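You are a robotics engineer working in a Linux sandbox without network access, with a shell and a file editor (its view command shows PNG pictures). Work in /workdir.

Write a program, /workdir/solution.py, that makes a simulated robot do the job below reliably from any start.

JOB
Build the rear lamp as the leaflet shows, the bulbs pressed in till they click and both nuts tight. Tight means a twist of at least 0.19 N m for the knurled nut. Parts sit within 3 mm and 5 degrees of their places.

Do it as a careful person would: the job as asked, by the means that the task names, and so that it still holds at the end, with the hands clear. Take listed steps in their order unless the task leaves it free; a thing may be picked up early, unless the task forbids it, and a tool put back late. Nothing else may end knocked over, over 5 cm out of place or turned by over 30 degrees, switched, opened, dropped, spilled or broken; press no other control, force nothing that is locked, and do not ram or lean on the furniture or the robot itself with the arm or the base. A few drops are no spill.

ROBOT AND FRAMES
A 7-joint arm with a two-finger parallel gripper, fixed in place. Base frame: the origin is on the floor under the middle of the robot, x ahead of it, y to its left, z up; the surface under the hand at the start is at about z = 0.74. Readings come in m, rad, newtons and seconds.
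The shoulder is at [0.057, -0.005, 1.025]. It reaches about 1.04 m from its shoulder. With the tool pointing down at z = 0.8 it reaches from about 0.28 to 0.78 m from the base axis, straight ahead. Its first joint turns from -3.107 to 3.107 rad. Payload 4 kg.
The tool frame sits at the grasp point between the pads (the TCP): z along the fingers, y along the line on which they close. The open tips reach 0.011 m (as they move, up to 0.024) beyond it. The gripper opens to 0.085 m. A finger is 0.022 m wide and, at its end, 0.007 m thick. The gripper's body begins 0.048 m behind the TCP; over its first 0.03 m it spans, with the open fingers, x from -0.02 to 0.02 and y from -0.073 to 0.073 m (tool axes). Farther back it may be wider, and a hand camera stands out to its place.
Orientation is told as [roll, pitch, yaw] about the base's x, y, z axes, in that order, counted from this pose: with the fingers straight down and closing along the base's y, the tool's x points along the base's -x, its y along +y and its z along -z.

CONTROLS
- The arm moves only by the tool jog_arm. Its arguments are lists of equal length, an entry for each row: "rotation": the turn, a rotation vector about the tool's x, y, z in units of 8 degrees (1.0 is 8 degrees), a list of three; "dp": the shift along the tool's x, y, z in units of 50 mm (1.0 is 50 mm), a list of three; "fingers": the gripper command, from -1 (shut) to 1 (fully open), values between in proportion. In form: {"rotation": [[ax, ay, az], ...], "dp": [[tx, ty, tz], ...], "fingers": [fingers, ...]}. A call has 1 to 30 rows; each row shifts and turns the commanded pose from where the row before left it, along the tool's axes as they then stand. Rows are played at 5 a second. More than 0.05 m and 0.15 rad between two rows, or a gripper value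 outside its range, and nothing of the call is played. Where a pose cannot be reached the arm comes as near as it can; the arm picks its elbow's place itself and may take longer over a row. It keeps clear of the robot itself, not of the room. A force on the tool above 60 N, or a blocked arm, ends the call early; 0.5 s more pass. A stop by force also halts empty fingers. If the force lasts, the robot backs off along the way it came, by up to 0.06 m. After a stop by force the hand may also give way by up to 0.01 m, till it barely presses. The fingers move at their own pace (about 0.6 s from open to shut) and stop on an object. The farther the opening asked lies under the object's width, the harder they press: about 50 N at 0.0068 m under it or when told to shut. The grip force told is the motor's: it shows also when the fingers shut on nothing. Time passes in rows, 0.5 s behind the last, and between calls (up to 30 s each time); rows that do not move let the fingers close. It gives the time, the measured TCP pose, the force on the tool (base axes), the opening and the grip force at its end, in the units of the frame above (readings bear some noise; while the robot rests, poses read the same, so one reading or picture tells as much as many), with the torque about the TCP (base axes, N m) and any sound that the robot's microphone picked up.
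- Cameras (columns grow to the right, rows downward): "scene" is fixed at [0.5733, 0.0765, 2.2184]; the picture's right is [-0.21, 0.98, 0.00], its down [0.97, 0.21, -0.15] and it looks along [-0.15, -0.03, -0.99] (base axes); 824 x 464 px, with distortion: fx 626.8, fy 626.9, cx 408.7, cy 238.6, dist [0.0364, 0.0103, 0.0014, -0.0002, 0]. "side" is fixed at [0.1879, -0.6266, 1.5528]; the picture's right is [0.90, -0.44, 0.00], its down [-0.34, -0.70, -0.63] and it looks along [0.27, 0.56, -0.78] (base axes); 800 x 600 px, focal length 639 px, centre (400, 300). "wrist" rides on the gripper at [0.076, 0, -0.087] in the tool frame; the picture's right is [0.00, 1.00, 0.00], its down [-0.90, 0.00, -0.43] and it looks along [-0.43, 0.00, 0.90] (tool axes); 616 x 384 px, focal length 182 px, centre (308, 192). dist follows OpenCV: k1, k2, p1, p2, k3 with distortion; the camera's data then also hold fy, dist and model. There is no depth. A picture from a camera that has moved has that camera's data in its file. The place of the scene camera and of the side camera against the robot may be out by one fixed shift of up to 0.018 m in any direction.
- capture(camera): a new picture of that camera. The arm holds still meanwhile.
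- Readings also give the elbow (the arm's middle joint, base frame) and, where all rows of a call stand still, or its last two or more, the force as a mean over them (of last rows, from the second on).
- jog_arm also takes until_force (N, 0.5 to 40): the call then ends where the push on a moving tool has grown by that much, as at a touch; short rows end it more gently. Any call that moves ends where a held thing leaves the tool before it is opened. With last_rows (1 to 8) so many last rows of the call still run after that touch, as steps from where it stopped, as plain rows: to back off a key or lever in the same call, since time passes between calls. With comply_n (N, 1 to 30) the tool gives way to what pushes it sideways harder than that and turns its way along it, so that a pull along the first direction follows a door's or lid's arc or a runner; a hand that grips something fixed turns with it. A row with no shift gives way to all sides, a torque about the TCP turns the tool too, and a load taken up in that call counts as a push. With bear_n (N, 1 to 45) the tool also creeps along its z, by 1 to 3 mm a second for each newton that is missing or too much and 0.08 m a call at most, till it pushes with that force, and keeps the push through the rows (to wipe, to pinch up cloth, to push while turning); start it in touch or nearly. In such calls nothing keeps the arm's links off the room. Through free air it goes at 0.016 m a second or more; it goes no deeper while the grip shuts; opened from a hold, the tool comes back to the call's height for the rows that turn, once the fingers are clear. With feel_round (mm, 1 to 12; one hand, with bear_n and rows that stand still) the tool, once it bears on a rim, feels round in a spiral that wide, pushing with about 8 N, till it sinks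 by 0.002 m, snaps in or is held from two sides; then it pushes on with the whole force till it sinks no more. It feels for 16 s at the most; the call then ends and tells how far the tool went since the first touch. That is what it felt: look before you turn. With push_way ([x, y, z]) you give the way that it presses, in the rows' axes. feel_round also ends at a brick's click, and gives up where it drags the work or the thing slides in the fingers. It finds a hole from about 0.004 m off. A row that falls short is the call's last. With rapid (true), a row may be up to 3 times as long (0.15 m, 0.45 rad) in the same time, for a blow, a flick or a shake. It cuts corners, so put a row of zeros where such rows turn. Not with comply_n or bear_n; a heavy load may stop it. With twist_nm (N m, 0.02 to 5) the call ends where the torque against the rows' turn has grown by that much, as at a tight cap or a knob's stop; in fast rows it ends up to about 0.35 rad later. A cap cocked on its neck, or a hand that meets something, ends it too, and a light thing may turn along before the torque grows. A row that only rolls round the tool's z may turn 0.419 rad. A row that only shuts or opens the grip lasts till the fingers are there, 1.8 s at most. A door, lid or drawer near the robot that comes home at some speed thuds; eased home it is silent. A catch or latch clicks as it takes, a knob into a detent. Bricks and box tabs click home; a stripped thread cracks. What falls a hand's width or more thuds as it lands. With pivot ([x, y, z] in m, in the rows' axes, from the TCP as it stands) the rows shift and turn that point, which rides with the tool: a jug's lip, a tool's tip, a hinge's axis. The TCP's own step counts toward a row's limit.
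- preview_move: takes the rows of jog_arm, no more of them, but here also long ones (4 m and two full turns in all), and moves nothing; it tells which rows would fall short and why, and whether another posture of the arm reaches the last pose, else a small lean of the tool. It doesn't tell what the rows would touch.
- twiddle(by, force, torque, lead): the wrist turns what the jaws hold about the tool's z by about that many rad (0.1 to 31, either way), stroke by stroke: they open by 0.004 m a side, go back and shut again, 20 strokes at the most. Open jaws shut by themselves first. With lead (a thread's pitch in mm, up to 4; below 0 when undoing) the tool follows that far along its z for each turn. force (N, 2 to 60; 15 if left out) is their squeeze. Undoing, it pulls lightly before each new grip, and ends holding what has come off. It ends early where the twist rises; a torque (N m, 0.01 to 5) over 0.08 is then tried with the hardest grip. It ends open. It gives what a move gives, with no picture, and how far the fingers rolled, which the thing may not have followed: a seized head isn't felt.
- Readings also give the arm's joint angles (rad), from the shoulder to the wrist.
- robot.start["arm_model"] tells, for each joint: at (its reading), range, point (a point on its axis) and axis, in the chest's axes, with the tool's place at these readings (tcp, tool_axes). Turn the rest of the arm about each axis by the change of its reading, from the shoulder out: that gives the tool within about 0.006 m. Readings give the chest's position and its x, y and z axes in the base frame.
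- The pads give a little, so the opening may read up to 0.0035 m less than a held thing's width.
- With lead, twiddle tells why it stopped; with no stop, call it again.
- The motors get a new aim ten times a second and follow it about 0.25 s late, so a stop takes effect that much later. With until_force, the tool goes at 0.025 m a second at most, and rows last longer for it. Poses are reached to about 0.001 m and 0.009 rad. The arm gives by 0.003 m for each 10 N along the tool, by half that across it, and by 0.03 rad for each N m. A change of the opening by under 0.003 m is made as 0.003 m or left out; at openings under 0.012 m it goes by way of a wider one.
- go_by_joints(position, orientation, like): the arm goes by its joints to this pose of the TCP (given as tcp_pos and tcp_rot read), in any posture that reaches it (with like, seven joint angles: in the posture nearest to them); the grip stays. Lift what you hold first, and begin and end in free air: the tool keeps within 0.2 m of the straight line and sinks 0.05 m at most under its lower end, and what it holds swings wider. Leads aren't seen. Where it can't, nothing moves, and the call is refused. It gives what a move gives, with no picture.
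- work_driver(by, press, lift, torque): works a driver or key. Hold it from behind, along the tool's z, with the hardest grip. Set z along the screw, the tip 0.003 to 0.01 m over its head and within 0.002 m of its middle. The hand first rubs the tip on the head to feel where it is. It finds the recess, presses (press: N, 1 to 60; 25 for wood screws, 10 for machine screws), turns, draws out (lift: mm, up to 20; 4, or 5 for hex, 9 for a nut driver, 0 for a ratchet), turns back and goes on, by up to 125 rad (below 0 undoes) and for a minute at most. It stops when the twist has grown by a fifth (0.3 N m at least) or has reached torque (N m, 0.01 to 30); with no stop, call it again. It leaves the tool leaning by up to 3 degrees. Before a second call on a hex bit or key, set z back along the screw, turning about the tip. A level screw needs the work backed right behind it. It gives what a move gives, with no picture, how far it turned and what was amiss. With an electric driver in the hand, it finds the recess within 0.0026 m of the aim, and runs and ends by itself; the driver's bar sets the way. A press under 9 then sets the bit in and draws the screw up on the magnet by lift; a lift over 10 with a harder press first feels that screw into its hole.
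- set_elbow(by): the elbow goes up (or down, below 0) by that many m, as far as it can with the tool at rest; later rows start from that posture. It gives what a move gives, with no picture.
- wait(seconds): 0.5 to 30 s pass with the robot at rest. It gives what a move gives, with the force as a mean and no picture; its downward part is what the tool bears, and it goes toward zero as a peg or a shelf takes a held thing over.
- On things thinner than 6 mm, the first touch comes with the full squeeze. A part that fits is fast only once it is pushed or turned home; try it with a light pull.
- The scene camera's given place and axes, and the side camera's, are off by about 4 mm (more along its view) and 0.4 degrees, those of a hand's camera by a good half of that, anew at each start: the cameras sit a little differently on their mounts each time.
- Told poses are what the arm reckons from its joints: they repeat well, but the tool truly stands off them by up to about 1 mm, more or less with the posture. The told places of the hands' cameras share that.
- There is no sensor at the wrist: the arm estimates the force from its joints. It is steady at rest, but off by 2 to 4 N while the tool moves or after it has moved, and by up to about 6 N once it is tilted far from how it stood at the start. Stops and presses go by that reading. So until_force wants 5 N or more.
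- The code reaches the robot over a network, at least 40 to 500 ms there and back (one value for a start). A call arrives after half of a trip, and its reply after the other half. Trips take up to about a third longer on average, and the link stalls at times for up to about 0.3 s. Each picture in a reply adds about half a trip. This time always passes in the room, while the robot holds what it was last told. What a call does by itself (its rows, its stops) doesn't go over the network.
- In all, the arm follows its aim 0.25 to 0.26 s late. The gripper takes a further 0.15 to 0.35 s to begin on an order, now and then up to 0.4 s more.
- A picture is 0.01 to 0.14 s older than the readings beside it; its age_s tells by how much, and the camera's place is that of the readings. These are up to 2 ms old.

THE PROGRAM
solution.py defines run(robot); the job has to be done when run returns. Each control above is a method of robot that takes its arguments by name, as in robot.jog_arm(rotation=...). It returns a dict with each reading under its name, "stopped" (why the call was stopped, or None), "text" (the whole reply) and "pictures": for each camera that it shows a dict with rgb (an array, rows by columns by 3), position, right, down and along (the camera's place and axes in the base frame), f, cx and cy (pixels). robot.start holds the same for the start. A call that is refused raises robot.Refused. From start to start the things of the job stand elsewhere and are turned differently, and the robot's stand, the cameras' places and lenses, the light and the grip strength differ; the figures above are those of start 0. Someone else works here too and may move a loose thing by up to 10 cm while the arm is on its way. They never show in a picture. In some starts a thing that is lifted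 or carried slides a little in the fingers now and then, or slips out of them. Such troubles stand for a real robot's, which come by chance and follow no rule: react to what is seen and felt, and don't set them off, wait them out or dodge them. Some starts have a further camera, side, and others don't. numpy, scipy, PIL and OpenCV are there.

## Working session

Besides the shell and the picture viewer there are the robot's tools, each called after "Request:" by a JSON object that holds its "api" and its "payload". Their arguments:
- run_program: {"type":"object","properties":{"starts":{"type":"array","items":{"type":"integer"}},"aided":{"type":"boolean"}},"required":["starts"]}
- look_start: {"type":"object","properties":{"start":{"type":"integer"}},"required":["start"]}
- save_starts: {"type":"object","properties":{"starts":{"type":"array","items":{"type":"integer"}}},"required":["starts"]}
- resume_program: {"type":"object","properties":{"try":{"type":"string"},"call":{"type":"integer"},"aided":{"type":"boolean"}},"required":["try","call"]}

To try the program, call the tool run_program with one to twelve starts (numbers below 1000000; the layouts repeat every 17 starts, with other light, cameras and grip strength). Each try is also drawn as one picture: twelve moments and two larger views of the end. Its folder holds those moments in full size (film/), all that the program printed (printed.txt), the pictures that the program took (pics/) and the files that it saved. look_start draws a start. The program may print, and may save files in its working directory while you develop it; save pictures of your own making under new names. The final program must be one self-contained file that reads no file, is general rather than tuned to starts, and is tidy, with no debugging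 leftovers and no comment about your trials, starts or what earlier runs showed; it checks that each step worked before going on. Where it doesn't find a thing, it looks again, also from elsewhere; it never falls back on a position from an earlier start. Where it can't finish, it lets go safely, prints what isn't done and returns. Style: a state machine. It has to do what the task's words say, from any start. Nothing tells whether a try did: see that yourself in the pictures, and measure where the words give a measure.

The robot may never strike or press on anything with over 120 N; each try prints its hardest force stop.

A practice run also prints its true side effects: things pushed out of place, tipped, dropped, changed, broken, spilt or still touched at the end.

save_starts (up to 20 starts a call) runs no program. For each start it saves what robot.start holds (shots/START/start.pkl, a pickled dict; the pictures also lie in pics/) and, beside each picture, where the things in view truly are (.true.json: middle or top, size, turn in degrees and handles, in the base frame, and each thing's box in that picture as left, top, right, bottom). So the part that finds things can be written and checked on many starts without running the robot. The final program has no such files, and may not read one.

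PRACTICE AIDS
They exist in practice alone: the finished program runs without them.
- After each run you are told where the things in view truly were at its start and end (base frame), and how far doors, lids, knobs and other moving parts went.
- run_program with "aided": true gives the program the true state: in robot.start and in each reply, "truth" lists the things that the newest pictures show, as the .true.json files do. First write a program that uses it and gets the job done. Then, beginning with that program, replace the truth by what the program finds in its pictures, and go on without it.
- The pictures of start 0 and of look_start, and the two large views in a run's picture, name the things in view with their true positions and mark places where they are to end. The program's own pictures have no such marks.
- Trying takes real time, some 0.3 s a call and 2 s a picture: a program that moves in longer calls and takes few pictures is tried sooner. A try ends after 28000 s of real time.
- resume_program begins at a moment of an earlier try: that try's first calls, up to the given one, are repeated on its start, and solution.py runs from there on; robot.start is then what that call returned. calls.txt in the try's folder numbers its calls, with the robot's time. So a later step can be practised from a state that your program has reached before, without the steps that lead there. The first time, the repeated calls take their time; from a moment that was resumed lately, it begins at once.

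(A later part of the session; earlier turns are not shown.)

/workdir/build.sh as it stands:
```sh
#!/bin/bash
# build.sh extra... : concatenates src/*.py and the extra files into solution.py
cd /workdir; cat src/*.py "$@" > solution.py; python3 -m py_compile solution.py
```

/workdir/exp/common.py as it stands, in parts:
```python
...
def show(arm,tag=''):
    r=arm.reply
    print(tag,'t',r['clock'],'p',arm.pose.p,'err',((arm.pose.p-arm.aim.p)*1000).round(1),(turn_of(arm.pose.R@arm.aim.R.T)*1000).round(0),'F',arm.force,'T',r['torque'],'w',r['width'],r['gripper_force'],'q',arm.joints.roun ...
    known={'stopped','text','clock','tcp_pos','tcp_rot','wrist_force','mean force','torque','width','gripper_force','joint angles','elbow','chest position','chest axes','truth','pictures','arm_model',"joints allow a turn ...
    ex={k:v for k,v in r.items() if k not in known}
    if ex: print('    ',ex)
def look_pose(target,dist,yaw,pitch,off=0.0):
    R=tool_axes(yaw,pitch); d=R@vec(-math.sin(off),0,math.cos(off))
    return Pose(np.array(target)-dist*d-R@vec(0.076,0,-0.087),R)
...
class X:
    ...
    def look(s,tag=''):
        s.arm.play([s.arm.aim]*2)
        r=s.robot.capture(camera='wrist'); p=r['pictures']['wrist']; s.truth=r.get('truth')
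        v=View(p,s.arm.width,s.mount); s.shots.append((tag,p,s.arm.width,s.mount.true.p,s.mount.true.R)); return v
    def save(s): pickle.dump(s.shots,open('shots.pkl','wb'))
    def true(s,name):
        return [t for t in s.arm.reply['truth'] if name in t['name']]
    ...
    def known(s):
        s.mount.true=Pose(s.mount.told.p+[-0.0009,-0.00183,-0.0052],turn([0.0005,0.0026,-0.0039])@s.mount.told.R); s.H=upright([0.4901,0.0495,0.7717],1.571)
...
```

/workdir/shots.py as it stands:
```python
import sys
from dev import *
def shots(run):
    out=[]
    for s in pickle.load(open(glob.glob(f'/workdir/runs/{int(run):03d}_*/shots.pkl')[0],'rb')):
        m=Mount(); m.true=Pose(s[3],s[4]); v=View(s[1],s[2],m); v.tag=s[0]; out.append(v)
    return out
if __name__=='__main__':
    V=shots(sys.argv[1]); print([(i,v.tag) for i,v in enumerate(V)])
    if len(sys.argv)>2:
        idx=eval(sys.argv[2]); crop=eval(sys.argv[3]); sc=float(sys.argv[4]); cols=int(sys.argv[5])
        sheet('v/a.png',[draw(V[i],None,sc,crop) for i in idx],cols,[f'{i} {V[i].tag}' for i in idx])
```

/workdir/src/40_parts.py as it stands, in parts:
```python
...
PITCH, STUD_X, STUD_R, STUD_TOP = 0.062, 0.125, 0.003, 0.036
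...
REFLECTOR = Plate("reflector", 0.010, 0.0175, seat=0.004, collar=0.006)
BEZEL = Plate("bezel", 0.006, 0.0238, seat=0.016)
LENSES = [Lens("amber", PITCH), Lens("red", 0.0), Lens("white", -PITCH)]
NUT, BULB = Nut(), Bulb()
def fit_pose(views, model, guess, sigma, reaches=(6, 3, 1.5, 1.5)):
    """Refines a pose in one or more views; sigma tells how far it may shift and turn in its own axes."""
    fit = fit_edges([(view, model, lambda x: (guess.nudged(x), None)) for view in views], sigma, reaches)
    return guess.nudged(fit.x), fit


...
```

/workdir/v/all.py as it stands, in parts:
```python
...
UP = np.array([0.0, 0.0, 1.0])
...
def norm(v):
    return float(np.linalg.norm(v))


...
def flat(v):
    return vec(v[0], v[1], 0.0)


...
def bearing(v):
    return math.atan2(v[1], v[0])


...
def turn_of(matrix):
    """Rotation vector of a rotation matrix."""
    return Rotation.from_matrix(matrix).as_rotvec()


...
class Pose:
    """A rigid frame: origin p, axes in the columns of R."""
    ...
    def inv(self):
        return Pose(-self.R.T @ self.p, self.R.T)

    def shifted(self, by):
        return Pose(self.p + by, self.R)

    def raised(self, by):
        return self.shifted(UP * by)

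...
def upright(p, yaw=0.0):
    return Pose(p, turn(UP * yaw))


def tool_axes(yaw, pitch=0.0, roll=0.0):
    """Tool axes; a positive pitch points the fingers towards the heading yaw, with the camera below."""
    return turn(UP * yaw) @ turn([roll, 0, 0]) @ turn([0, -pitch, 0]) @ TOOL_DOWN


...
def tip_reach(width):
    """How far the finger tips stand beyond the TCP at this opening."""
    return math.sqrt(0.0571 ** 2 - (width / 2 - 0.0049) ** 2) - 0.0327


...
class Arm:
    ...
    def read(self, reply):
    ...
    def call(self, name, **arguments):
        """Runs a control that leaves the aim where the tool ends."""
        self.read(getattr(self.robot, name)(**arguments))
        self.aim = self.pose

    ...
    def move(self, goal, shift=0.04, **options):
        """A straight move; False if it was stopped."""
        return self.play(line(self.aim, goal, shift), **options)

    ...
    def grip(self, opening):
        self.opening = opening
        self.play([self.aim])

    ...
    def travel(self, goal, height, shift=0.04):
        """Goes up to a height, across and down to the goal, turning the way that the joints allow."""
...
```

```bash
cd /workdir && cat runs/010_start0/printed.txt | sed -e "s/'size': \[[^]]*\], //g; s/'name': //g; s/; the commanded pose now.*//" | grep -v "^     {'stopped" | cut -c1-250; python3 shots.py 10
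```

```text
bulb [ 0.3133 -0.0457  0.7485] [0.8689 0.4872 0.0874] 0.6521739130434783 45
grip t 281.4 p [ 0.3195 -0.0431  0.7668] err [ 0.2 -0.8 -0.5] [-4.  3.  3.] F [0.15 0.34 1.36] T [-0.14, 0.07, 0.2] w 0.018 17.8 q [-0.23  0.54 -0.08  2.45  0.28  0.16  0.39] None 
1.0
down t 286.9 p [0.6021 0.0056 0.7669] err [ 0.6 -0.7 -0.3] [-0.  0. -5.] F [-0.3  0.3  1.7] T [-0.07, 0.06, 0.26] w 0.018 18.2 q [-0.23  0.92 -0.43  1.48  0.46  0.84  1.21] None 
[{'lamp bulb', 'centre': [0.49, 0.112, 0.791], 'yaw': 61.0, 'tilt': 0, 'foot_top_z': [0.772, 0.811]}, {'lamp bulb', 'centre': [0.602, -0.003, 0.749], 'yaw': 155.0, 'tilt': 85, 'foot_top_z': [0.736, 0.761]}, {'lamp bulb', 'centre': [0.49, -0.012, 0.79
bulb [ 0.6023 -0.0029  0.7487] [-0.0006 -0.9962  0.0866] 0.8405797101449275 58
ease 1.0
bulb [ 0.6024 -0.004   0.7488] [-0.0125 -0.9962  0.0863] 0.8823529411764706 60
at t 310.4 p [ 0.6026 -0.0247  0.7679] err [ 0.5 -0.6 -0.3] [-3.  0.  3.] F [ 1.45 -0.6   0.35] T [-0.07, -0.12, 0.31] w 0.04 0.1 q [-0.79  1.27 -0.8   1.26  0.04  1.06  1.9 ] None 
grip t 312.3 p [ 0.6026 -0.0247  0.7678] err [ 0.5 -0.6 -0.4] [-3.  0.  3.] F [ 1.43 -0.59  0.36] T [-0.08, -0.1, 0.32] w 0.018 18.4 q [-0.79  1.27 -0.8   1.26  0.04  1.06  1.9 ] None 
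lifted t 315.3 p [ 0.6021 -0.025   0.8078] err [-0.  -0.9 -0.4] [-3.  0.  3.] F [ 1.03  0.72 -0.85] T [-0.08, -0.1, 0.07] w 0.018 18.3 q [-0.8   1.21 -0.83  1.26  0.02  1.11  1.86] None 
held [ 0.0765  0.0295 -0.209 ] [-6.1723  4.1588 -0.    ] 0.9555555555555556 [ 0.8499  0.2947  0.4396 31.2489 25.9186  0.01  ]
ease 1.0
held [ 0.0118 -0.0639 -0.2085] [-1.5163 -0.466  -0.    ] 0.7555555555555555 [ 0.4799  0.2865  0.3147 23.032  18.3034  0.01  ] err [-0.3567  2.2637  1.0596] [-0.0042 -0.0031  1.    ]
held [-0.0359  0.128  -0.0272] [ 0.193   0.1395 -0.    ] 0.8695652173913043 [ 0.4763  0.262   0.3072 22.4066 18.2515  0.01  ] err [ 0.3091  0.4807 -0.0976] [-0.004  -0.0025  1.    ]
in t 331.7 p [0.5012 0.038  0.82  ] err [ 0.  -0.4 -0.7] [ 1. -3.  4.] F [ 0.3 -0.7 -0.2] T [0.06, -0.22, 0.26] w 0.018 18.3 q [-0.26  0.98 -0.12  1.31 -0.32  1.44 -0.54] None 
depth [-0.0456  0.4968  9.4623]
open t 334.9 p [0.5012 0.038  0.8201] err [ 0.  -0.4 -0.6] [ 1. -3.  4.] F [ 0.39 -0.64 -0.11] T [0.05, -0.25, 0.27] w 0.0284 0.1 q [-0.26  0.98 -0.12  1.31 -0.32  1.44 -0.54] None 
[{'lamp bulb', 'centre': [0.49, 0.112, 0.791], 'yaw': 61.0, 'tilt': 0, 'foot_top_z': [0.772, 0.811]}, {'lamp bulb', 'centre': [0.49, 0.05, 0.793], 'yaw': -37.0, 'tilt': 0, 'foot_top_z': [0.773, 0.812]}, {'lamp bulb', 'centre': [0.49, -0.012, 0.791], 
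touch t 348.2 p [0.4912 0.0487 0.8359] err [0. 0. 0.] [-3.  0. -0.] F [0.2 0.  1.6] T [0.05, 0.08, 0.16] w 0.0 36.3 q [-0.    0.57 -0.16  1.85  0.14  0.73 -0.24] stopped in row 8: the force on the tool changed by as much as was asked
[-1.7  0.4 18.2] heard: snap
[{'lamp bulb', 'centre': [0.49, 0.112, 0.791], 'yaw': 61.0, 'tilt': 0, 'foot_top_z': [0.772, 0.811]}, {'lamp bulb', 'centre': [0.49, 0.05, 0.791], 'yaw': -38.0, 'tilt': 0, 'foot_top_z': [0.772, 0.811]}, {'lamp bulb', 'centre': [0.49, -0.012, 0.791], 
lens [ 0.347  -0.1934  0.7405] 0.8571428571428571 [0.3445 0.259  0.739  0.01   0.01   0.01  ]
grip t 366.6 p [ 0.3461 -0.1935  0.7741] err [-0.9 -0.1  0.1] [ 2. -1.  3.] F [-0.02  0.85  1.83] T [-0.1, -0.21, 0.07] w 0.0455 19.0 q [-0.59  0.58  0.02  2.19 -0.03  0.37  0.13] None 
held [-1.7862 -0.3576 -0.7172] [14.1866 23.8157  0.    ] 0.74 [ 0.6617  0.4888  0.6945 14.3489 12.744   0.01  ]
held [-0.1611 -0.0419 -0.4965] [ 1.4636  1.1635 -0.    ] 0.5918367346938775 [0.3571 0.3037 0.4596 8.8419 8.4357 0.01  ] err [1.953  0.6245 1.0943] [-0.004  -0.0242  0.9997]
held [-0.1529  0.0209 -0.1965] [ 1.4625  1.8164 -0.    ] 0.6530612244897959 [0.3516 0.2994 0.4516 8.7028 8.651  0.01  ] err [0.3989 0.0894 0.6961] [-0.0045 -0.0264  0.9996]
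in t 383.5 p [0.4903 0.1116 0.8197] err [0. 0. 0.] [-2. -0.  3.] F [-1.   1.5  0.5] T [-0.2, -0.19, 0.17] w 0.0455 18.9 q [ 0.58  0.65  0.49  1.84 -0.42  0.76 -1.43] stopped in row 15: the force on the tool changed by as much as was asked
depth [ 0.1068 -0.2945  0.4063]
[{'amber lens', 'centre': [0.49, 0.111, 0.802], 'yaw': 63.0, 'tilt': 0, 'foot_top_z': [0.786, 0.818]}]
done [ 0.1777 -0.7757 -0.2706] [-0.0035 -0.003   1.    ] 0.8947368421052632
lens [ 0.3756 -0.3981  0.7398] 0.8717948717948718 [0.3275 0.3337 0.7587 0.01   0.01   0.01  ]
grip t 402.9 p [ 0.3759 -0.399   0.7736] err [ 0.3 -0.9  0.4] [0. 0. 0.] F [1.11 0.85 0.81] T [-0.31, -0.08, 0.19] w 0.044 0.0 q [-0.7   0.81  0.34  1.63 -0.36  0.76  0.39] None 
held [ 0. -0. -0.] [ 0. -0.  0.] 0.0 [ 2.    2.    2.   20.   20.    0.01]
held [ 0.0286 -0.1141 -0.2735] [ 1.2166  1.4792 -0.    ] 0.15217391304347827 [0.4282 0.3745 0.6765 9.2043 9.1956 0.01  ] err [0.8444 1.0474 0.6706] [-0.0006  0.0001  1.    ]
held [-0.0107  0.0089 -0.1179] [ 0.0594 -1.0896  0.    ] 0.10638297872340426 [0.4488 0.4331 0.754  9.1705 9.5318 0.01  ] err [-0.1727  0.947  -0.4025] [-0.001   0.0009  1.    ]
held [-0.1663  0.2103  0.5372] [-1.4334 -1.0071 -0.    ] 0.13043478260869565 [0.4196 0.3768 0.6588 8.8052 9.346  0.01  ] err [ 0.2459 -0.3232 -0.8415] [-0.0011  0.0027  1.    ]
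in t 423.1 p [0.489  0.0503 0.8157] err [-0.3  0.2  0.1] [-4. -0.  5.] F [0.4 0.7 0.8] T [-0.13, 0.04, 0.15] w 0.044 0.1 q [ 0.44  0.63  0.48  1.89 -0.42  0.72 -1.29] None 
depth [ 0.0662 -0.9071  3.2689]
[{'red lens', 'centre': [0.299, -0.398, 0.756], 'yaw': 115.0, 'tilt': 0, 'foot_top_z': [0.74, 0.772]}]
done [-0.964   0.4182  0.211 ] [-0.0022  0.0034  1.    ] 0.18181818181818182
lens [ 0.5781 -0.3611  0.7408] 0.9473684210526315 [0.3248 0.2621 0.7482 0.01   0.01   0.01  ]
grip t 442.5 p [ 0.5772 -0.3606  0.7739] err [-0.9  0.5 -0.3] [ 4.  0. -5.] F [-0.72  0.51  0.19] T [0.19, -0.13, -0.07] w 0.0455 18.8 q [-0.51  1.03  0.24  1.08 -0.24  1.06  0.19] None 
held [-0.4952 -0.6025  0.44  ] [4.4905 3.813  0.    ] 0.8958333333333334 [ 0.4215  0.3468  0.5061 13.3001 13.2556  0.01  ]
held [ 0.0149 -0.0456  0.0141] [ 0.7436 -0.5605 -0.    ] 0.8333333333333334 [0.2942 0.2916 0.432  8.3577 8.0255 0.01  ] err [ 0.254   0.0864 -0.5307] [ 0.0023 -0.0071  1.    ]
in t 456.9 p [ 0.4903 -0.0106  0.8202] err [0. 0. 0.] [3. 0. 1.] F [-0.2 -0.5  1.1] T [0.06, 0.05, 0.22] w 0.0455 18.3 q [ 0.29  0.62  0.46  1.89 -0.4   0.73 -1.16] stopped in row 15: the force on the tool changed by as much as was asked
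depth [ 0.1163 -0.0558 -1.7575]
[{'white lens', 'centre': [0.49, -0.011, 0.802], 'yaw': -140.0, 'tilt': 0, 'foot_top_z': [0.786, 0.818]}]
done [0.3161 0.2563 1.1032] [-0.0031 -0.0027  1.    ] 0.6973684210526315
plate [0.5032 0.4804 0.7538] 0.023040316699186422 0.9733333333333334
before t 475.4 p [0.5344 0.481  0.7731] err [ 0.2  0.  -0.1] [ 5.  4. -6.] F [0.64 0.64 0.77] T [-0.21, 0.21, -0.05] w 0.0781 0.0 q [ 0.82  1.14  0.08  0.81 -0.09  1.19 -0.73] None 
grip t 477.6 p [0.5343 0.481  0.7732] err [0.1 0.  0. ] [ 5.  4. -6.] F [0.69 0.72 0.96] T [-0.13, 0.07, -0.1] w 0.0581 49.4 q [ 0.82  1.14  0.08  0.81 -0.09  1.19 -0.73] None 
lifted t 480.5 p [0.5349 0.4806 0.803 ] err [ 0.7 -0.4 -0.2] [ 5.  4. -6.] F [ 0.15  0.53 -0.9 ] T [-0.11, -0.11, -0.23] w 0.0581 49.6 q [ 0.82  1.11  0.08  0.78 -0.08  1.25 -0.73] None 
held [-0.2455 -0.1634 -0.2503] [-3.8226 -0.4093 -4.6043] 0.9195402298850575 [0.1357 0.2604 0.6533 8.7208 7.0465 2.6526]
housing [0.4909 0.0496 0.7719] 1.570015058558445 0.3069306930693069 [0.1876 0.4988 0.6033 0.01   0.01   4.452 ]
over [-0.0487  0.0602 -0.0396] [-0.3307 -0.2207  0.3222] 0.92 err [[-1.22, 0.04, 0.05], [0.37, 0.05, 0.73]]
over [-0.0313  0.0217  0.0379] [-0.2304 -0.8874  0.2358] 0.87 err [[0.36, 0.15, -0.11], [-0.25, 0.15, 0.74]]
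over [-0.0023 -0.0037  0.0857] [-0.3333 -0.8149  0.0614] 0.9 err [[0.52, -0.71, 0.9], [-0.02, -0.7, -1.2]]
over [ 0.0384 -0.0341 -0.025 ] [-0.3757  0.456  -0.4219] 0.86 err [[-0.6, 0.1, -0.6], [0.92, 0.1, -0.13]]
over [-0.0169  0.0457 -0.0141] [-0.2516 -0.1161  0.4987] 0.87 err [[0.41, 0.33, 0.57], [-0.17, 0.33, 0.41]]
thread t 505.2 p [0.4901 0.0818 0.8298] err [-0.1  0.8  0.7] [-2.  3.  1.] F [0.  0.9 0.3] T [-0.11, -0.1, 0.04] w 0.0581 49.9 q [ 0.01  0.61 -0.26  1.83  0.22  0.74  1.17] None 
down t 509.7 p [0.49   0.0817 0.8081] err [0. 0. 0.] [-0.  3.  1.] F [ 0.7 -1.   1.8] T [0.19, 0.17, 0.04] w 0.0581 49.7 q [ 0.02  0.65 -0.25  1.85  0.24  0.68  1.16] stopped in row 9: the force on the tool changed by as much as was asked
down [ 0.0047  0.4267 17.5645] [0.0032 0.0034 1.5699] 0.7586206896551724
open t 512.9 p [0.49   0.0817 0.8081] err [0. 0. 0.] [-0.  3.  1.] F [ 0.97 -0.99  1.22] T [0.1, 0.14, 0.04] w 0.0704 0.1 q [ 0.02  0.65 -0.25  1.85  0.24  0.68  1.16] None 
done [ 0.1397  0.6087 17.1172] [ 0.0008 -0.0004  1.5713] 0.8895348837209303 [{'lamp bezel', 'centre': [0.49, 0.05, 0.792], 'yaw': 90.0, 'tilt': 0, 'foot_top_z': [0.789, 0.795]}]
[(0, 'bulb'), (1, 'at'), (2, 'left'), (3, 'bulb'), (4, 'pre'), (5, 'at'), (6, 'lifted'), (7, 'over'), (8, 'over'), (9, 'in'), (10, 'open'), (11, 'back'), (12, 'after'), (13, 'lens'), (14, 'at'), (15, 'lifted'), (16, 'over'), (17, 'over'), (18, 'in'), (19, 'after'), (20, 'lens'), (21, 'at'), (22, 'lifted'), (23, 'over'), (24, 'over'), (25, 'over'), (26, 'in'), (27, 'after'), (28, 'lens'), (29, 'at'), (30, 'lifted'), (31, 'over'), (32, 'in'), (33, 'after'), (34, 'bezel'), (35, 'beside'), (36, 'over'), (37, 'over'), (38, 'over'), (39, 'over'), (40, 'over'), (41, 'threaded'), (42, 'down'), (43, 'done')]
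```

```bash
cd /workdir && python3 shots.py 10 "[13,14,15,17,19,20,21,22,28,29,30,31,33,36,43]" "(188,60,428,300)" 1.35 5
```

```text
[(0, 'bulb'), (1, 'at'), (2, 'left'), (3, 'bulb'), (4, 'pre'), (5, 'at'), (6, 'lifted'), (7, 'over'), (8, 'over'), (9, 'in'), (10, 'open'), (11, 'back'), (12, 'after'), (13, 'lens'), (14, 'at'), (15, 'lifted'), (16, 'over'), (17, 'over'), (18, 'in'), (19, 'after'), (20, 'lens'), (21, 'at'), (22, 'lifted'), (23, 'over'), (24, 'over'), (25, 'over'), (26, 'in'), (27, 'after'), (28, 'lens'), (29, 'at'), (30, 'lifted'), (31, 'over'), (32, 'in'), (33, 'after'), (34, 'bezel'), (35, 'beside'), (36, 'over'), (37, 'over'), (38, 'over'), (39, 'over'), (40, 'over'), (41, 'threaded'), (42, 'down'), (43, 'done')]
```

View /workdir/v/a.png

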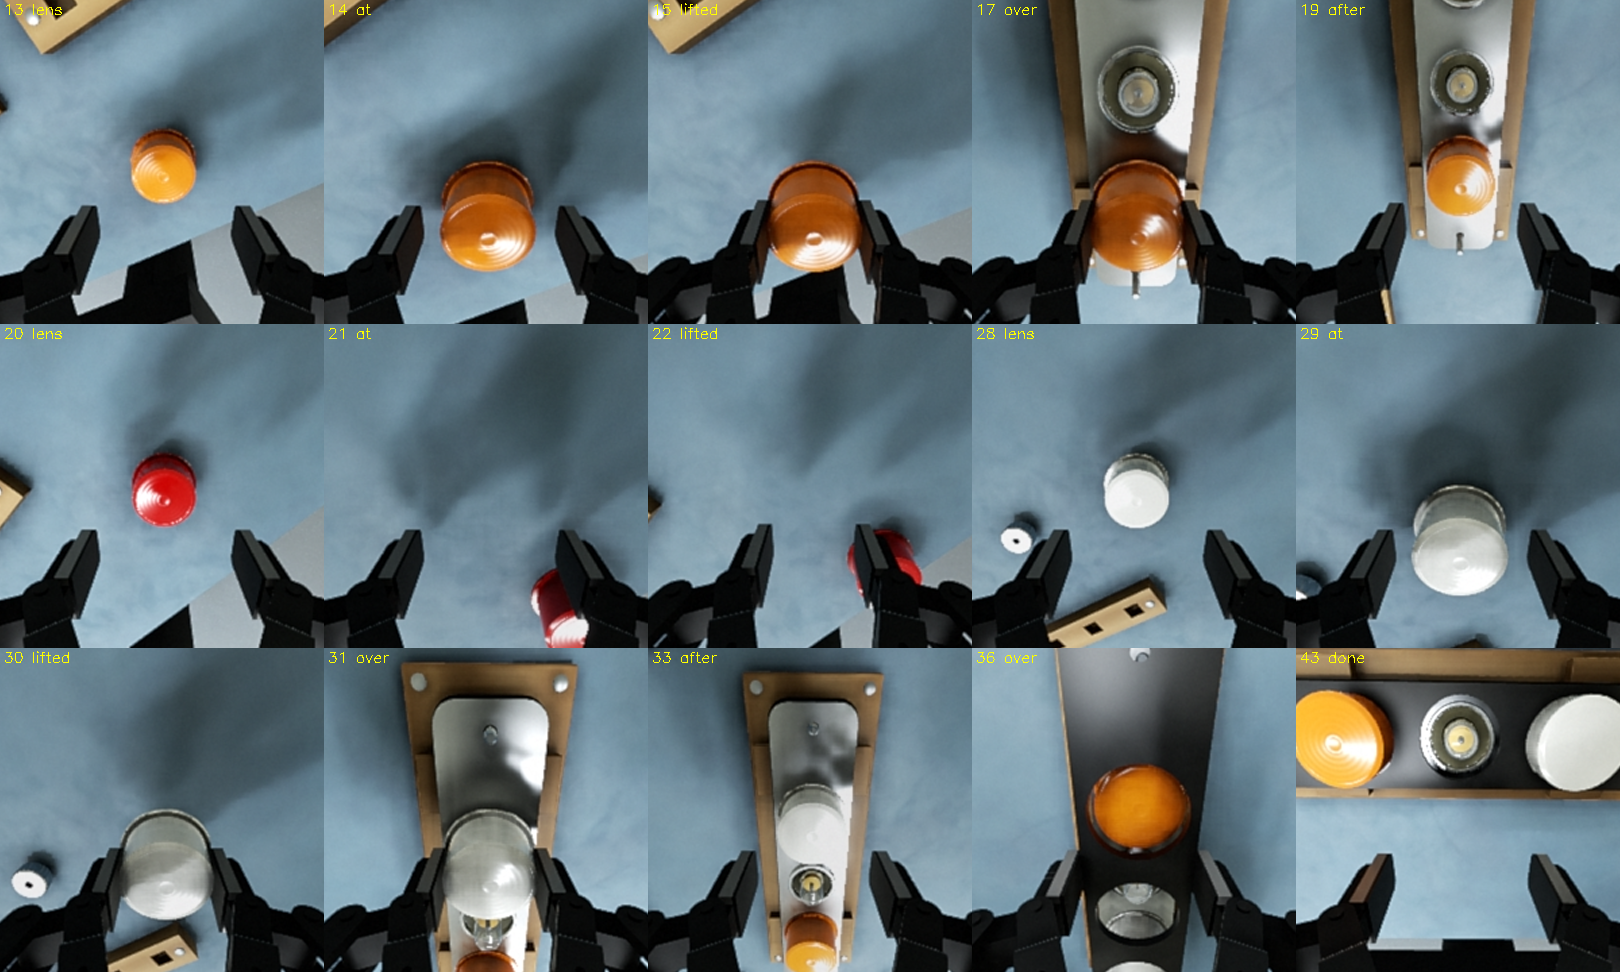

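```bash
cd /workdir && sed -i 's/^LENS_R, LENS_TOP, FLANGE_R, FLANGE_TOP = .*/LENS_R, LENS_TOP, FLANGE_R, FLANGE_TOP = 0.023, 0.032, 0.0265, 0.003/; s/seat=0.016)/seat=0.017)/' src/40_parts.py && cat > exp/e6.py <<'E'
def brief(arm):
    print('   |',[l for l in arm.reply['text'].splitlines() if l.split(':')[0] not in ('clock','tcp_pos','tcp_rot','wrist_force','torque','width','gripper_force','joint angles','elbow','chest position','chest axes')])
def nut(x,c,sx):
    arm=x.arm; H=x.H; arm.grip(0.045); part=NUT
    P=upright((c[0],c[1],0.74)); R=tool_axes(bearing(c)+math.pi)
    arm.travel(Pose(P((0,0,0.07)),R),0.89); v=x.look('nut')
    P,f=fit_pose([v],part.edges,P,[.003,.003,.0003,1e-5,1e-5,1e-5]); print('nut',P.p,f.share,f.spread*1000)
    g=Pose(P((0,0,0.006+tip_reach(0.026))),R); arm.move(g,0.01); v=x.look('at')
    P,f=fit_pose([v],part.edges,P,[.002,.002,.0003,1e-5,1e-5,1e-5],(3,1.5,1.5)); print('nut',P.p,f.share,f.spread*1000); held=v.tool.inv()@P; print(held.p*1000)
    arm.move(arm.aim.shifted(flat(P.p-v.tool.p)*0.8)); v=x.look('at'); held=v.tool.inv()@P; print(held.p*1000)
    arm.grip(0.023); show(arm,'grip'); arm.move(arm.aim.raised(0.04),0.01); v=x.look('lifted')
    P,f=fit_pose([v],part.edges,v.tool@held,[.002,.002,.0005,.01,.01,1e-5],(4,3,1.5,1.5)); h2=v.tool.inv()@P
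    print('held',held.inv()(h2.p)*1000,turn_of(held.R.T@h2.R)*1000,f.share,f.spread*1000); held=h2
    S=H((sx,0,STUD_TOP)); R=tool_axes(math.pi)
    over=lambda h:Pose(S+UP*h-R@held.p,R)
    arm.travel(over(0.02),0.9); v=x.look('high'); arm.move(over(0.003),0.01)
    for k in range(3):
        v=x.look('over'); P,f=fit_pose([v],part.edges,v.tool@held,[.0005,.0005,.0003,.01,.01,1e-5],(3,1.5,1.5)); h2=v.tool.inv()@P
        e=S+UP*0.003-P.p
        print('held',held.inv()(h2.p)*1000,turn_of(held.R.T@h2.R)*1000,f.share,f.spread*1000,'err',e*1000,P.R[:,2]); held=h2
        if norm(e[:2])<0.0004: break
        arm.move(arm.aim.shifted(0.6*e))
    arm.move(arm.aim.raised(-0.018),0.001,until_force=5); show(arm,'in'); brief(arm); v=x.look('in'); print('depth',(S-(v.tool@held).p)*1000, x.true('nut'))
    for k in range(5):
        arm.call('twiddle',by=31 if k else 6,force=15,torque=0.25,lead=1.0); show(arm,'tw'); brief(arm); arm.opening=arm.width; v=x.look('tw'); print(x.true('nut'))
        if arm.stopped: break
def run(robot):
    x=X(robot); x.known()
    try:
        nut(x,(0.616,-0.14),-STUD_X)
    except Trouble as t: print('trouble',t)
    finally: x.save()
E
./build.sh exp/common.py exp/e6.py; tail -2 runs/010_start0/calls.txt
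```

```text
355 518.3 s jog_arm
356 518.6 s capture
```

Request:
{"api": "resume_program", "payload": {"try": "runs/010_start0", "call": 356, "aided": true}}

```text
start 0: the program ran to its end; ended at 809 s after 45 calls; force stops 0; side effects: none; picture: runs/011_start0/film.png
truly, at the start (base frame, m): lamp gasket middle [0.5, 0.255, 0.756], turned -2.0 degrees; lamp reflector middle [0.499, 0.361, 0.762], turned 9.0 degrees; amber lens middle [0.347, -0.193, 0.756], turned 124.0 degrees; red lens middle [0.375, -0.397, 0.756], turned 115.0 degrees; white lens middle [0.578, -0.36, 0.756], turned -82.0 degrees; lamp bezel middle [0.503, 0.481, 0.757], turned 1.0 degrees; lamp bulb middle [0.613, 0.122, 0.749], turned -168.0 degrees; lamp bulb middle [0.313, -0.045, 0.749], turned 82.0 degrees; lamp bulb middle [0.412, -0.112, 0.749], turned 144.0 degrees; knurled nut middle [0.616, -0.14, 0.748], turned -62.0 degrees; knurled nut middle [0.594, -0.25, 0.748], turned -117.0 degrees
truly, at the end (base frame, m): lamp gasket middle [0.49, 0.051, 0.774], turned 90.0 degrees; lamp reflector middle [0.49, 0.05, 0.784], turned 90.0 degrees; amber lens middle [0.49, 0.112, 0.802], turned 63.0 degrees; red lens middle [0.299, -0.398, 0.756], turned 115.0 degrees; white lens middle [0.49, -0.012, 0.802], turned -140.0 degrees; lamp bezel middle [0.49, 0.05, 0.796], turned 90.0 degrees; lamp bulb middle [0.49, 0.112, 0.791], turned 61.0 degrees; lamp bulb middle [0.49, 0.05, 0.791], turned -38.0 degrees; lamp bulb middle [0.49, -0.012, 0.791], turned -32.0 degrees; knurled nut middle [0.49, -0.075, 0.802], turned 4.0 degrees; knurled nut middle [0.594, -0.25, 0.748], turned -117.0 degrees; leaflet middle [0.822, -0.022, 0.873], turned -76.0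 degrees
.33  1.03  0.71] T [-0.22, -0.06, 0.09] w 0.0381 0.1 q [ 0.49  0.79  1.06  1.89 -0.85  0.98 -2.95] None 
     {'fingers rolled': 13.614, 'strokes': 5}
   | ['mean force: [-0.33, 1.03, 0.71]', 'fingers rolled: 13.614', 'strokes: 5']
[{'name': 'knurled nut', 'centre': [0.49, -0.075, 0.806], 'size': [0.026, 0.026, 0.017], 'yaw': -89.0, 'tilt': 0, 'foot_top_z': [0.798, 0.815]}, {'name': 'knurled nut', 'centre': [0.594, -0.25, 0.748], 'size': [0.026, 0.026, 0.017], 'yaw': -117.0, 'tilt': 0, 'foot_top_z': [0.74, 0.757]}]
tw t 713.8 p [ 0.4904 -0.0745  0.8273] err [0. 0. 0.] [0. 0. 0.] F [-0.21  1.01  0.6 ] T [-0.11, -0.17, 0.14] w 0.0381 0.1 q [ 0.5   0.81  1.06  1.88 -0.84  0.98 -2.97] None 
     {'fingers rolled': 15.708, 'strokes': 6}
   | ['mean force: [-0.21, 1.01, 0.6]', 'fingers rolled: 15.708', 'strokes: 6']
[{'name': 'knurled nut', 'centre': [0.49, -0.075, 0.804], 'size': [0.026, 0.026, 0.017], 'yaw': 90.0, 'tilt': 0, 'foot_top_z': [0.795, 0.812]}, {'name': 'knurled nut', 'centre': [0.594, -0.25, 0.748], 'size': [0.026, 0.026, 0.017], 'yaw': -117.0, 'tilt': 0, 'foot_top_z': [0.74, 0.757]}]
tw t 793.8 p [ 0.4902 -0.0749  0.8246] err [0. 0. 0.] [0. 0. 0.] F [0.68 0.36 0.72] T [-0.02, -0.07, 0.12] w 0.0381 0.0 q [ 0.08  0.6   0.34  1.87 -0.26  0.71 -0.75] the twist at the wrist rose to the torque asked for 
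     {'fingers rolled': 13.701, 'strokes': 7}
   | ['mean force: [0.68, 0.36, 0.72]', 'fingers rolled: 13.701', 'strokes: 7', 'stopped: the twist at the wrist rose to the torque asked for']
[{'name': 'knurled nut', 'centre': [0.49, -0.075, 0.802], 'size': [0.026, 0.026, 0.017], 'yaw': 9.0, 'tilt': 0, 'foot_top_z': [0.793, 0.81]}, {'name': 'knurled nut', 'centre': [0.594, -0.25, 0.748], 'size': [0.026, 0.026, 0.017], 'yaw': -117.0, 'tilt': 0, 'foot_top_z': [0.74, 0.757]}]
tw t 807.5 p [ 0.4902 -0.0749  0.8247] err [0. 0. 0.] [0. 0. 0.] F [-0.05  0.26  0.95] T [-0.09, 0.09, 0.0] w 0.0381 0.1 q [ 0.09  0.6   0.36  1.87 -0.28  0.72 -0.8 ] the twist at the wrist rose to the torque asked for 
     {'fingers rolled': 0.017, 'strokes': 2}
   | ['mean force: [-0.05, 0.26, 0.95]', 'fingers rolled: 0.017', 'strokes: 2', 'stopped: the twist at the wrist rose to the torque asked for']
[{'name': 'knurled nut', 'centre': [0.49, -0.075, 0.802], 'size': [0.026, 0.026, 0.017], 'yaw': 4.0, 'tilt': 0, 'foot_top_z': [0.793, 0.81]}, {'name': 'knurled nut', 'centre': [0.594, -0.25, 0.748], 'size': [0.026, 0.026, 0.017], 'yaw': -117.0, 'tilt': 0, 'foot_top_z': [0.74, 0.757]}]
```

```bash
cd /workdir && cat runs/011_start0/printed.txt | sed -e "s/'size': \[[^]]*\], //g; s/'name': //g; s/; the commanded pose now.*//" | grep -v "^     {'stopped" | cut -c1-450; python3 shots.py 11
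```

```text
nut [ 0.6157 -0.1401  0.74  ] 0.8166666666666667 [0.3208 0.2949 0.2981 0.01   0.01   0.01  ]
nut [ 0.6159 -0.1401  0.7399] 0.7666666666666667 [0.2897 0.2262 0.2931 0.01   0.01   0.01  ]
[ 0.8109 -0.459  30.251 ]
[-0.058  -0.2929 30.1536]
grip t 532.6 p [ 0.6161 -0.1394  0.7702] err [-0.4  0.4  0.4] [ 3. -3.  3.] F [ 0.17 -0.04  0.16] T [-0.02, 0.03, 0.15] w 0.0255 18.2 q [-0.17  0.91  0.16  1.37 -0.17  0.87  0.15] None 
held [-0.0926 -0.2518  0.0159] [0.1168 0.0189 0.    ] 1.0 [0.4296 0.3157 0.4776 9.8613 9.5181 0.01  ]
held [ 0.0459  0.0114 -0.0043] [-0.0676  0.3836  0.    ] 0.975609756097561 [0.2875 0.2691 0.2773 9.514  9.2243 0.01  ] err [0.428  0.6768 0.3071] [0.0037 0.0063 1.    ]
held [0.0174 0.0099 0.0034] [-0.0595  0.2567 -0.    ] 0.9512195121951219 [0.2866 0.2692 0.2772 9.514  9.2042 0.01  ] err [0.4236 0.6634 0.297 ] [0.0041 0.0064 1.    ]
held [ 0.002  -0.004   0.0069] [0.0571 0.1918 0.    ] 0.975609756097561 [0.2873 0.2702 0.2773 9.514  9.2108 0.01  ] err [-0.3639 -0.4995 -0.7201] [0.0044 0.0066 1.    ]
in t 553.5 p [ 0.4902 -0.075   0.8311] err [0. 0. 0.] [-2. -0.  0.] F [ 0.9 -0.8  0.7] T [0.17, 0.05, 0.13] w 0.0253 17.8 q [-0.08  0.58  0.13  1.85 -0.1   0.72  0.27] stopped in row 15: the force on the tool changed by as much as was asked
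   | ["joints allow a turn about the tool's z of: [4.189, -3.84]", "stopped in row 15: the force on the tool changed by as much as was asked
depth [0.0586 0.3047 6.4307] [{'knurled nut', 'centre': [0.49, -0.075, 0.809], 'yaw': -48.0, 'tilt': 0, 'foot_top_z': [0.801, 0.818]}, {'knurled nut', 'centre': [0.594, -0.25, 0.748], 'yaw': -117.0, 'tilt': 0, 'foot_top_z': [0.74, 0.757]}]
tw t 577.7 p [ 0.4905 -0.0753  0.8303] err [0. 0. 0.] [0. 0. 0.] F [0.1  0.65 0.13] T [-0.05, -0.06, 0.01] w 0.0381 0.0 q [ 0.36  0.7   0.84  1.87 -0.68  0.89 -2.05] None 
     {'fingers rolled': 6.004, 'strokes': 3}
   | ['mean force: [0.1, 0.65, 0.13]', 'fingers rolled: 6.004', 'strokes: 3']
[{'knurled nut', 'centre': [0.49, -0.075, 0.808], 'yaw': -30.0, 'tilt': 0, 'foot_top_z': [0.8, 0.817]}, {'knurled nut', 'centre': [0.594, -0.25, 0.748], 'yaw': -117.0, 'tilt': 0, 'foot_top_z': [0.74, 0.757]}]
tw t 639.9 p [ 0.49   -0.0751  0.8284] err [0. 0. 0.] [0. 0. 0.] F [-0.33  1.03  0.71] T [-0.22, -0.06, 0.09] w 0.0381 0.1 q [ 0.49  0.79  1.06  1.89 -0.85  0.98 -2.95] None 
     {'fingers rolled': 13.614, 'strokes': 5}
   | ['mean force: [-0.33, 1.03, 0.71]', 'fingers rolled: 13.614', 'strokes: 5']
[{'knurled nut', 'centre': [0.49, -0.075, 0.806], 'yaw': -89.0, 'tilt': 0, 'foot_top_z': [0.798, 0.815]}, {'knurled nut', 'centre': [0.594, -0.25, 0.748], 'yaw': -117.0, 'tilt': 0, 'foot_top_z': [0.74, 0.757]}]
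tw t 713.8 p [ 0.4904 -0.0745  0.8273] err [0. 0. 0.] [0. 0. 0.] F [-0.21  1.01  0.6 ] T [-0.11, -0.17, 0.14] w 0.0381 0.1 q [ 0.5   0.81  1.06  1.88 -0.84  0.98 -2.97] None 
     {'fingers rolled': 15.708, 'strokes': 6}
   | ['mean force: [-0.21, 1.01, 0.6]', 'fingers rolled: 15.708', 'strokes: 6']
[{'knurled nut', 'centre': [0.49, -0.075, 0.804], 'yaw': 90.0, 'tilt': 0, 'foot_top_z': [0.795, 0.812]}, {'knurled nut', 'centre': [0.594, -0.25, 0.748], 'yaw': -117.0, 'tilt': 0, 'foot_top_z': [0.74, 0.757]}]
tw t 793.8 p [ 0.4902 -0.0749  0.8246] err [0. 0. 0.] [0. 0. 0.] F [0.68 0.36 0.72] T [-0.02, -0.07, 0.12] w 0.0381 0.0 q [ 0.08  0.6   0.34  1.87 -0.26  0.71 -0.75] the twist at the wrist rose to the torque asked for 
     {'fingers rolled': 13.701, 'strokes': 7}
   | ['mean force: [0.68, 0.36, 0.72]', 'fingers rolled: 13.701', 'strokes: 7', 'stopped: the twist at the wrist rose to the torque asked for']
[{'knurled nut', 'centre': [0.49, -0.075, 0.802], 'yaw': 9.0, 'tilt': 0, 'foot_top_z': [0.793, 0.81]}, {'knurled nut', 'centre': [0.594, -0.25, 0.748], 'yaw': -117.0, 'tilt': 0, 'foot_top_z': [0.74, 0.757]}]
tw t 807.5 p [ 0.4902 -0.0749  0.8247] err [0. 0. 0.] [0. 0. 0.] F [-0.05  0.26  0.95] T [-0.09, 0.09, 0.0] w 0.0381 0.1 q [ 0.09  0.6   0.36  1.87 -0.28  0.72 -0.8 ] the twist at the wrist rose to the torque asked for 
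     {'fingers rolled': 0.017, 'strokes': 2}
   | ['mean force: [-0.05, 0.26, 0.95]', 'fingers rolled: 0.017', 'strokes: 2', 'stopped: the twist at the wrist rose to the torque asked for']
[{'knurled nut', 'centre': [0.49, -0.075, 0.802], 'yaw': 4.0, 'tilt': 0, 'foot_top_z': [0.793, 0.81]}, {'knurled nut', 'centre': [0.594, -0.25, 0.748], 'yaw': -117.0, 'tilt': 0, 'foot_top_z': [0.74, 0.757]}]
[(0, 'nut'), (1, 'at'), (2, 'at'), (3, 'lifted'), (4, 'high'), (5, 'over'), (6, 'over'), (7, 'over'), (8, 'in'), (9, 'tw'), (10, 'tw'), (11, 'tw'), (12, 'tw'), (13, 'tw')]
```

```bash
cd /workdir && python3 shots.py 11 "[0,2,4,5,8,9,11,13]" "(188,60,428,300)" 1.6 4; grep -n twiddle runs/011_start0/calls.txt; ls runs/011_start0/film
```

```text
[(0, 'nut'), (1, 'at'), (2, 'at'), (3, 'lifted'), (4, 'high'), (5, 'over'), (6, 'over'), (7, 'over'), (8, 'in'), (9, 'tw'), (10, 'tw'), (11, 'tw'), (12, 'tw'), (13, 'tw')]
387:387 577.7 s twiddle
390:390 639.9 s twiddle
393:393 713.8 s twiddle
396:396 793.8 s twiddle
399:399 807.5 s twiddle
00_264s.png
01_297s.png
02_314s.png
03_350s.png
04_389s.png
05_411s.png
06_457s.png
07_485s.png
08_539s.png
09_640s.png
10_714s.png
11_809s.png
```

View /workdir/v/a.png

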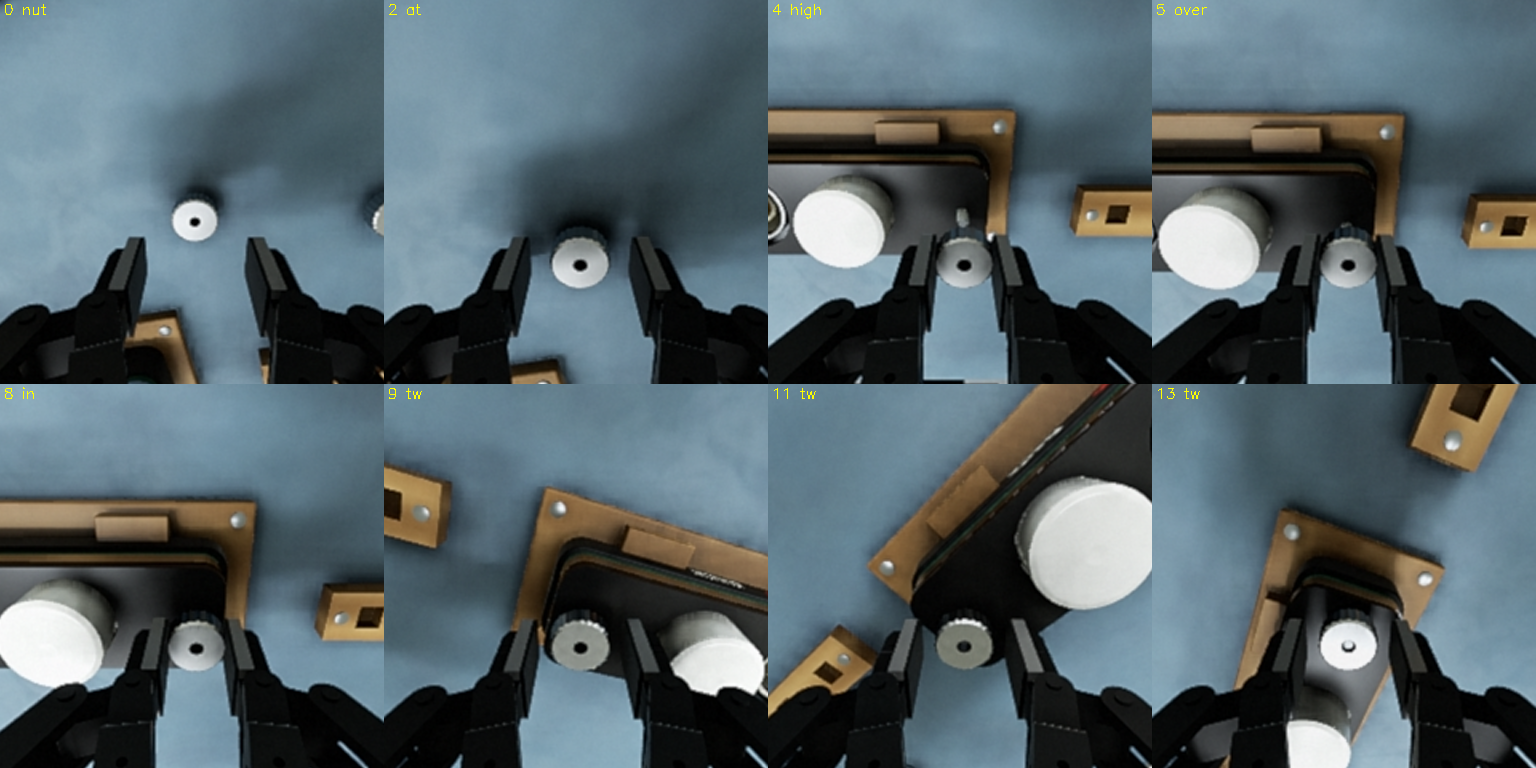

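```bash
cd /workdir && python3 - <<'E'
s=open('exp/e6.py').read()
s=s.replace("        nut(x,(0.616,-0.14),-STUD_X)\n","""        arm=x.arm; x.look(); print(x.true('bezel')); first=arm.pose; arm.move(arm.aim.raised(0.06))
        nut(x,(0.594,-0.25),STUD_X); second=arm.pose
        for g in (first,second,first):
            arm.travel(Pose(g.p,tool_axes(math.pi)),0.88)
            arm.call('twiddle',by=20,force=15,torque=0.3,lead=1.0); show(arm,'tw'); brief(arm); arm.opening=arm.width; v=x.look('tw'); print(x.true('nut'),x.true('bezel'))
        arm.travel(look_pose(x.H.p,0.15,math.pi,0.5,0.3),0.9); x.look('side')
""").replace("print(x.true('nut'))\n        if","print(x.true('nut'),x.true('bezel'))\n        if").replace("by=31 if k else 6","by=31")
open('exp/e7.py','w').write(s)
E
./build.sh exp/common.py exp/e7.py
```

```text
(no output)
```

Request:
{"api": "resume_program", "payload": {"try": "runs/011_start0", "call": 393, "aided": true}}

```text
start 0: the program ran to its end; ended at 1054 s after 64 calls; force stops 0; side effects: none; picture: runs/012_start0/film.png
truly, at the start (base frame, m): lamp gasket middle [0.5, 0.255, 0.756], turned -2.0 degrees; lamp reflector middle [0.499, 0.361, 0.762], turned 9.0 degrees; amber lens middle [0.347, -0.193, 0.756], turned 124.0 degrees; red lens middle [0.375, -0.397, 0.756], turned 115.0 degrees; white lens middle [0.578, -0.36, 0.756], turned -82.0 degrees; lamp bezel middle [0.503, 0.481, 0.757], turned 1.0 degrees; lamp bulb middle [0.613, 0.122, 0.749], turned -168.0 degrees; lamp bulb middle [0.313, -0.045, 0.749], turned 82.0 degrees; lamp bulb middle [0.412, -0.112, 0.749], turned 144.0 degrees; knurled nut middle [0.616, -0.14, 0.748], turned -62.0 degrees; knurled nut middle [0.594, -0.25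, 0.748], turned -117.0 degrees
truly, at the end (base frame, m): lamp gasket middle [0.49, 0.051, 0.774], turned 90.0 degrees; lamp reflector middle [0.49, 0.05, 0.784], turned 90.0 degrees; amber lens middle [0.49, 0.112, 0.802], turned 63.0 degrees; red lens middle [0.299, -0.398, 0.756], turned 115.0 degrees; white lens middle [0.49, -0.011, 0.802], turned -140.0 degrees; lamp bezel middle [0.489, 0.05, 0.792], turned 90.0 degrees; lamp bulb middle [0.49, 0.05, 0.791], turned -38.0 degrees; knurled nut middle [0.49, -0.075, 0.803], turned -124.0 degrees; knurled nut middle [0.49, 0.175, 0.803], turned 131.0 degrees; leaflet middle [0.822, -0.022, 0.873], turned -76.0 degrees
08.4 p [ 0.4902 -0.0749  0.8256] err [0. 0. 0.] [0. 0. 0.] F [-0.4   0.08  0.5 ] T [-0.04, -0.03, 0.16] w 0.0392 0.0 q [ 0.33  0.68  0.76  1.87 -0.62  0.84 -1.73] the twist at the wrist rose to the torque asked for 
     {'fingers rolled': 3.368, 'strokes': 3}
   | ['mean force: [-0.4, 0.08, 0.5]', 'fingers rolled: 3.368', 'strokes: 3', 'stopped: the twist at the wrist rose to the torque asked for']
[{'name': 'knurled nut', 'centre': [0.49, -0.075, 0.803], 'size': [0.026, 0.026, 0.017], 'yaw': -97.0, 'tilt': 0, 'foot_top_z': [0.795, 0.812]}, {'name': 'knurled nut', 'centre': [0.49, 0.175, 0.803], 'size': [0.026, 0.026, 0.017], 'yaw': 130.0, 'tilt': 0, 'foot_top_z': [0.795, 0.812]}] [{'name': 'lamp bezel', 'centre': [0.489, 0.05, 0.792], 'size': [0.28, 0.058, 0.006], 'yaw': 90.0, 'tilt': 0, 'foot_top_z': [0.789, 0.795]}]
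tw t 1027.8 p [0.49   0.175  0.8268] err [0. 0. 0.] [0. 0. 0.] F [0.65 1.06 0.62] T [-0.15, 0.08, 0.06] w 0.0381 0.1 q [ 0.47  0.63  0.13  1.75 -0.11  0.77 -0.31] the twist at the wrist rose to the torque asked for 
     {'fingers rolled': 0.017, 'strokes': 2}
   | ['mean force: [0.65, 1.06, 0.62]', 'fingers rolled: 0.017', 'strokes: 2', 'stopped: the twist at the wrist rose to the torque asked for']
[{'name': 'knurled nut', 'centre': [0.49, -0.075, 0.803], 'size': [0.026, 0.026, 0.017], 'yaw': -97.0, 'tilt': 0, 'foot_top_z': [0.795, 0.812]}, {'name': 'knurled nut', 'centre': [0.49, 0.175, 0.803], 'size': [0.026, 0.026, 0.017], 'yaw': 131.0, 'tilt': 0, 'foot_top_z': [0.795, 0.812]}] [{'name': 'lamp bezel', 'centre': [0.489, 0.05, 0.792], 'size': [0.28, 0.058, 0.006], 'yaw': 90.0, 'tilt': 0, 'foot_top_z': [0.789, 0.795]}]
tw t 1046.6 p [ 0.4903 -0.0746  0.8264] err [0. 0. 0.] [0. 0. 0.] F [0.23 0.44 1.01] T [0.05, 0.0, 0.14] w 0.0385 0.0 q [-0.2   0.59 -0.04  1.85  0.03  0.7   0.72] the twist at the wrist rose to the torque asked for 
     {'fingers rolled': 0.454, 'strokes': 2}
   | ['mean force: [0.23, 0.44, 1.01]', 'fingers rolled: 0.454', 'strokes: 2', 'stopped: the twist at the wrist rose to the torque asked for']
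[{'name': 'knurled nut', 'centre': [0.49, -0.075, 0.803], 'size': [0.026, 0.026, 0.017], 'yaw': -124.0, 'tilt': 0, 'foot_top_z': [0.795, 0.812]}, {'name': 'knurled nut', 'centre': [0.49, 0.175, 0.803], 'size': [0.026, 0.026, 0.017], 'yaw': 131.0, 'tilt': 0, 'foot_top_z': [0.795, 0.812]}] [{'name': 'lamp bezel', 'centre': [0.489, 0.05, 0.792], 'size': [0.28, 0.058, 0.006], 'yaw': 90.0, 'tilt': 0, 'foot_top_z': [0.789, 0.795]}]
```

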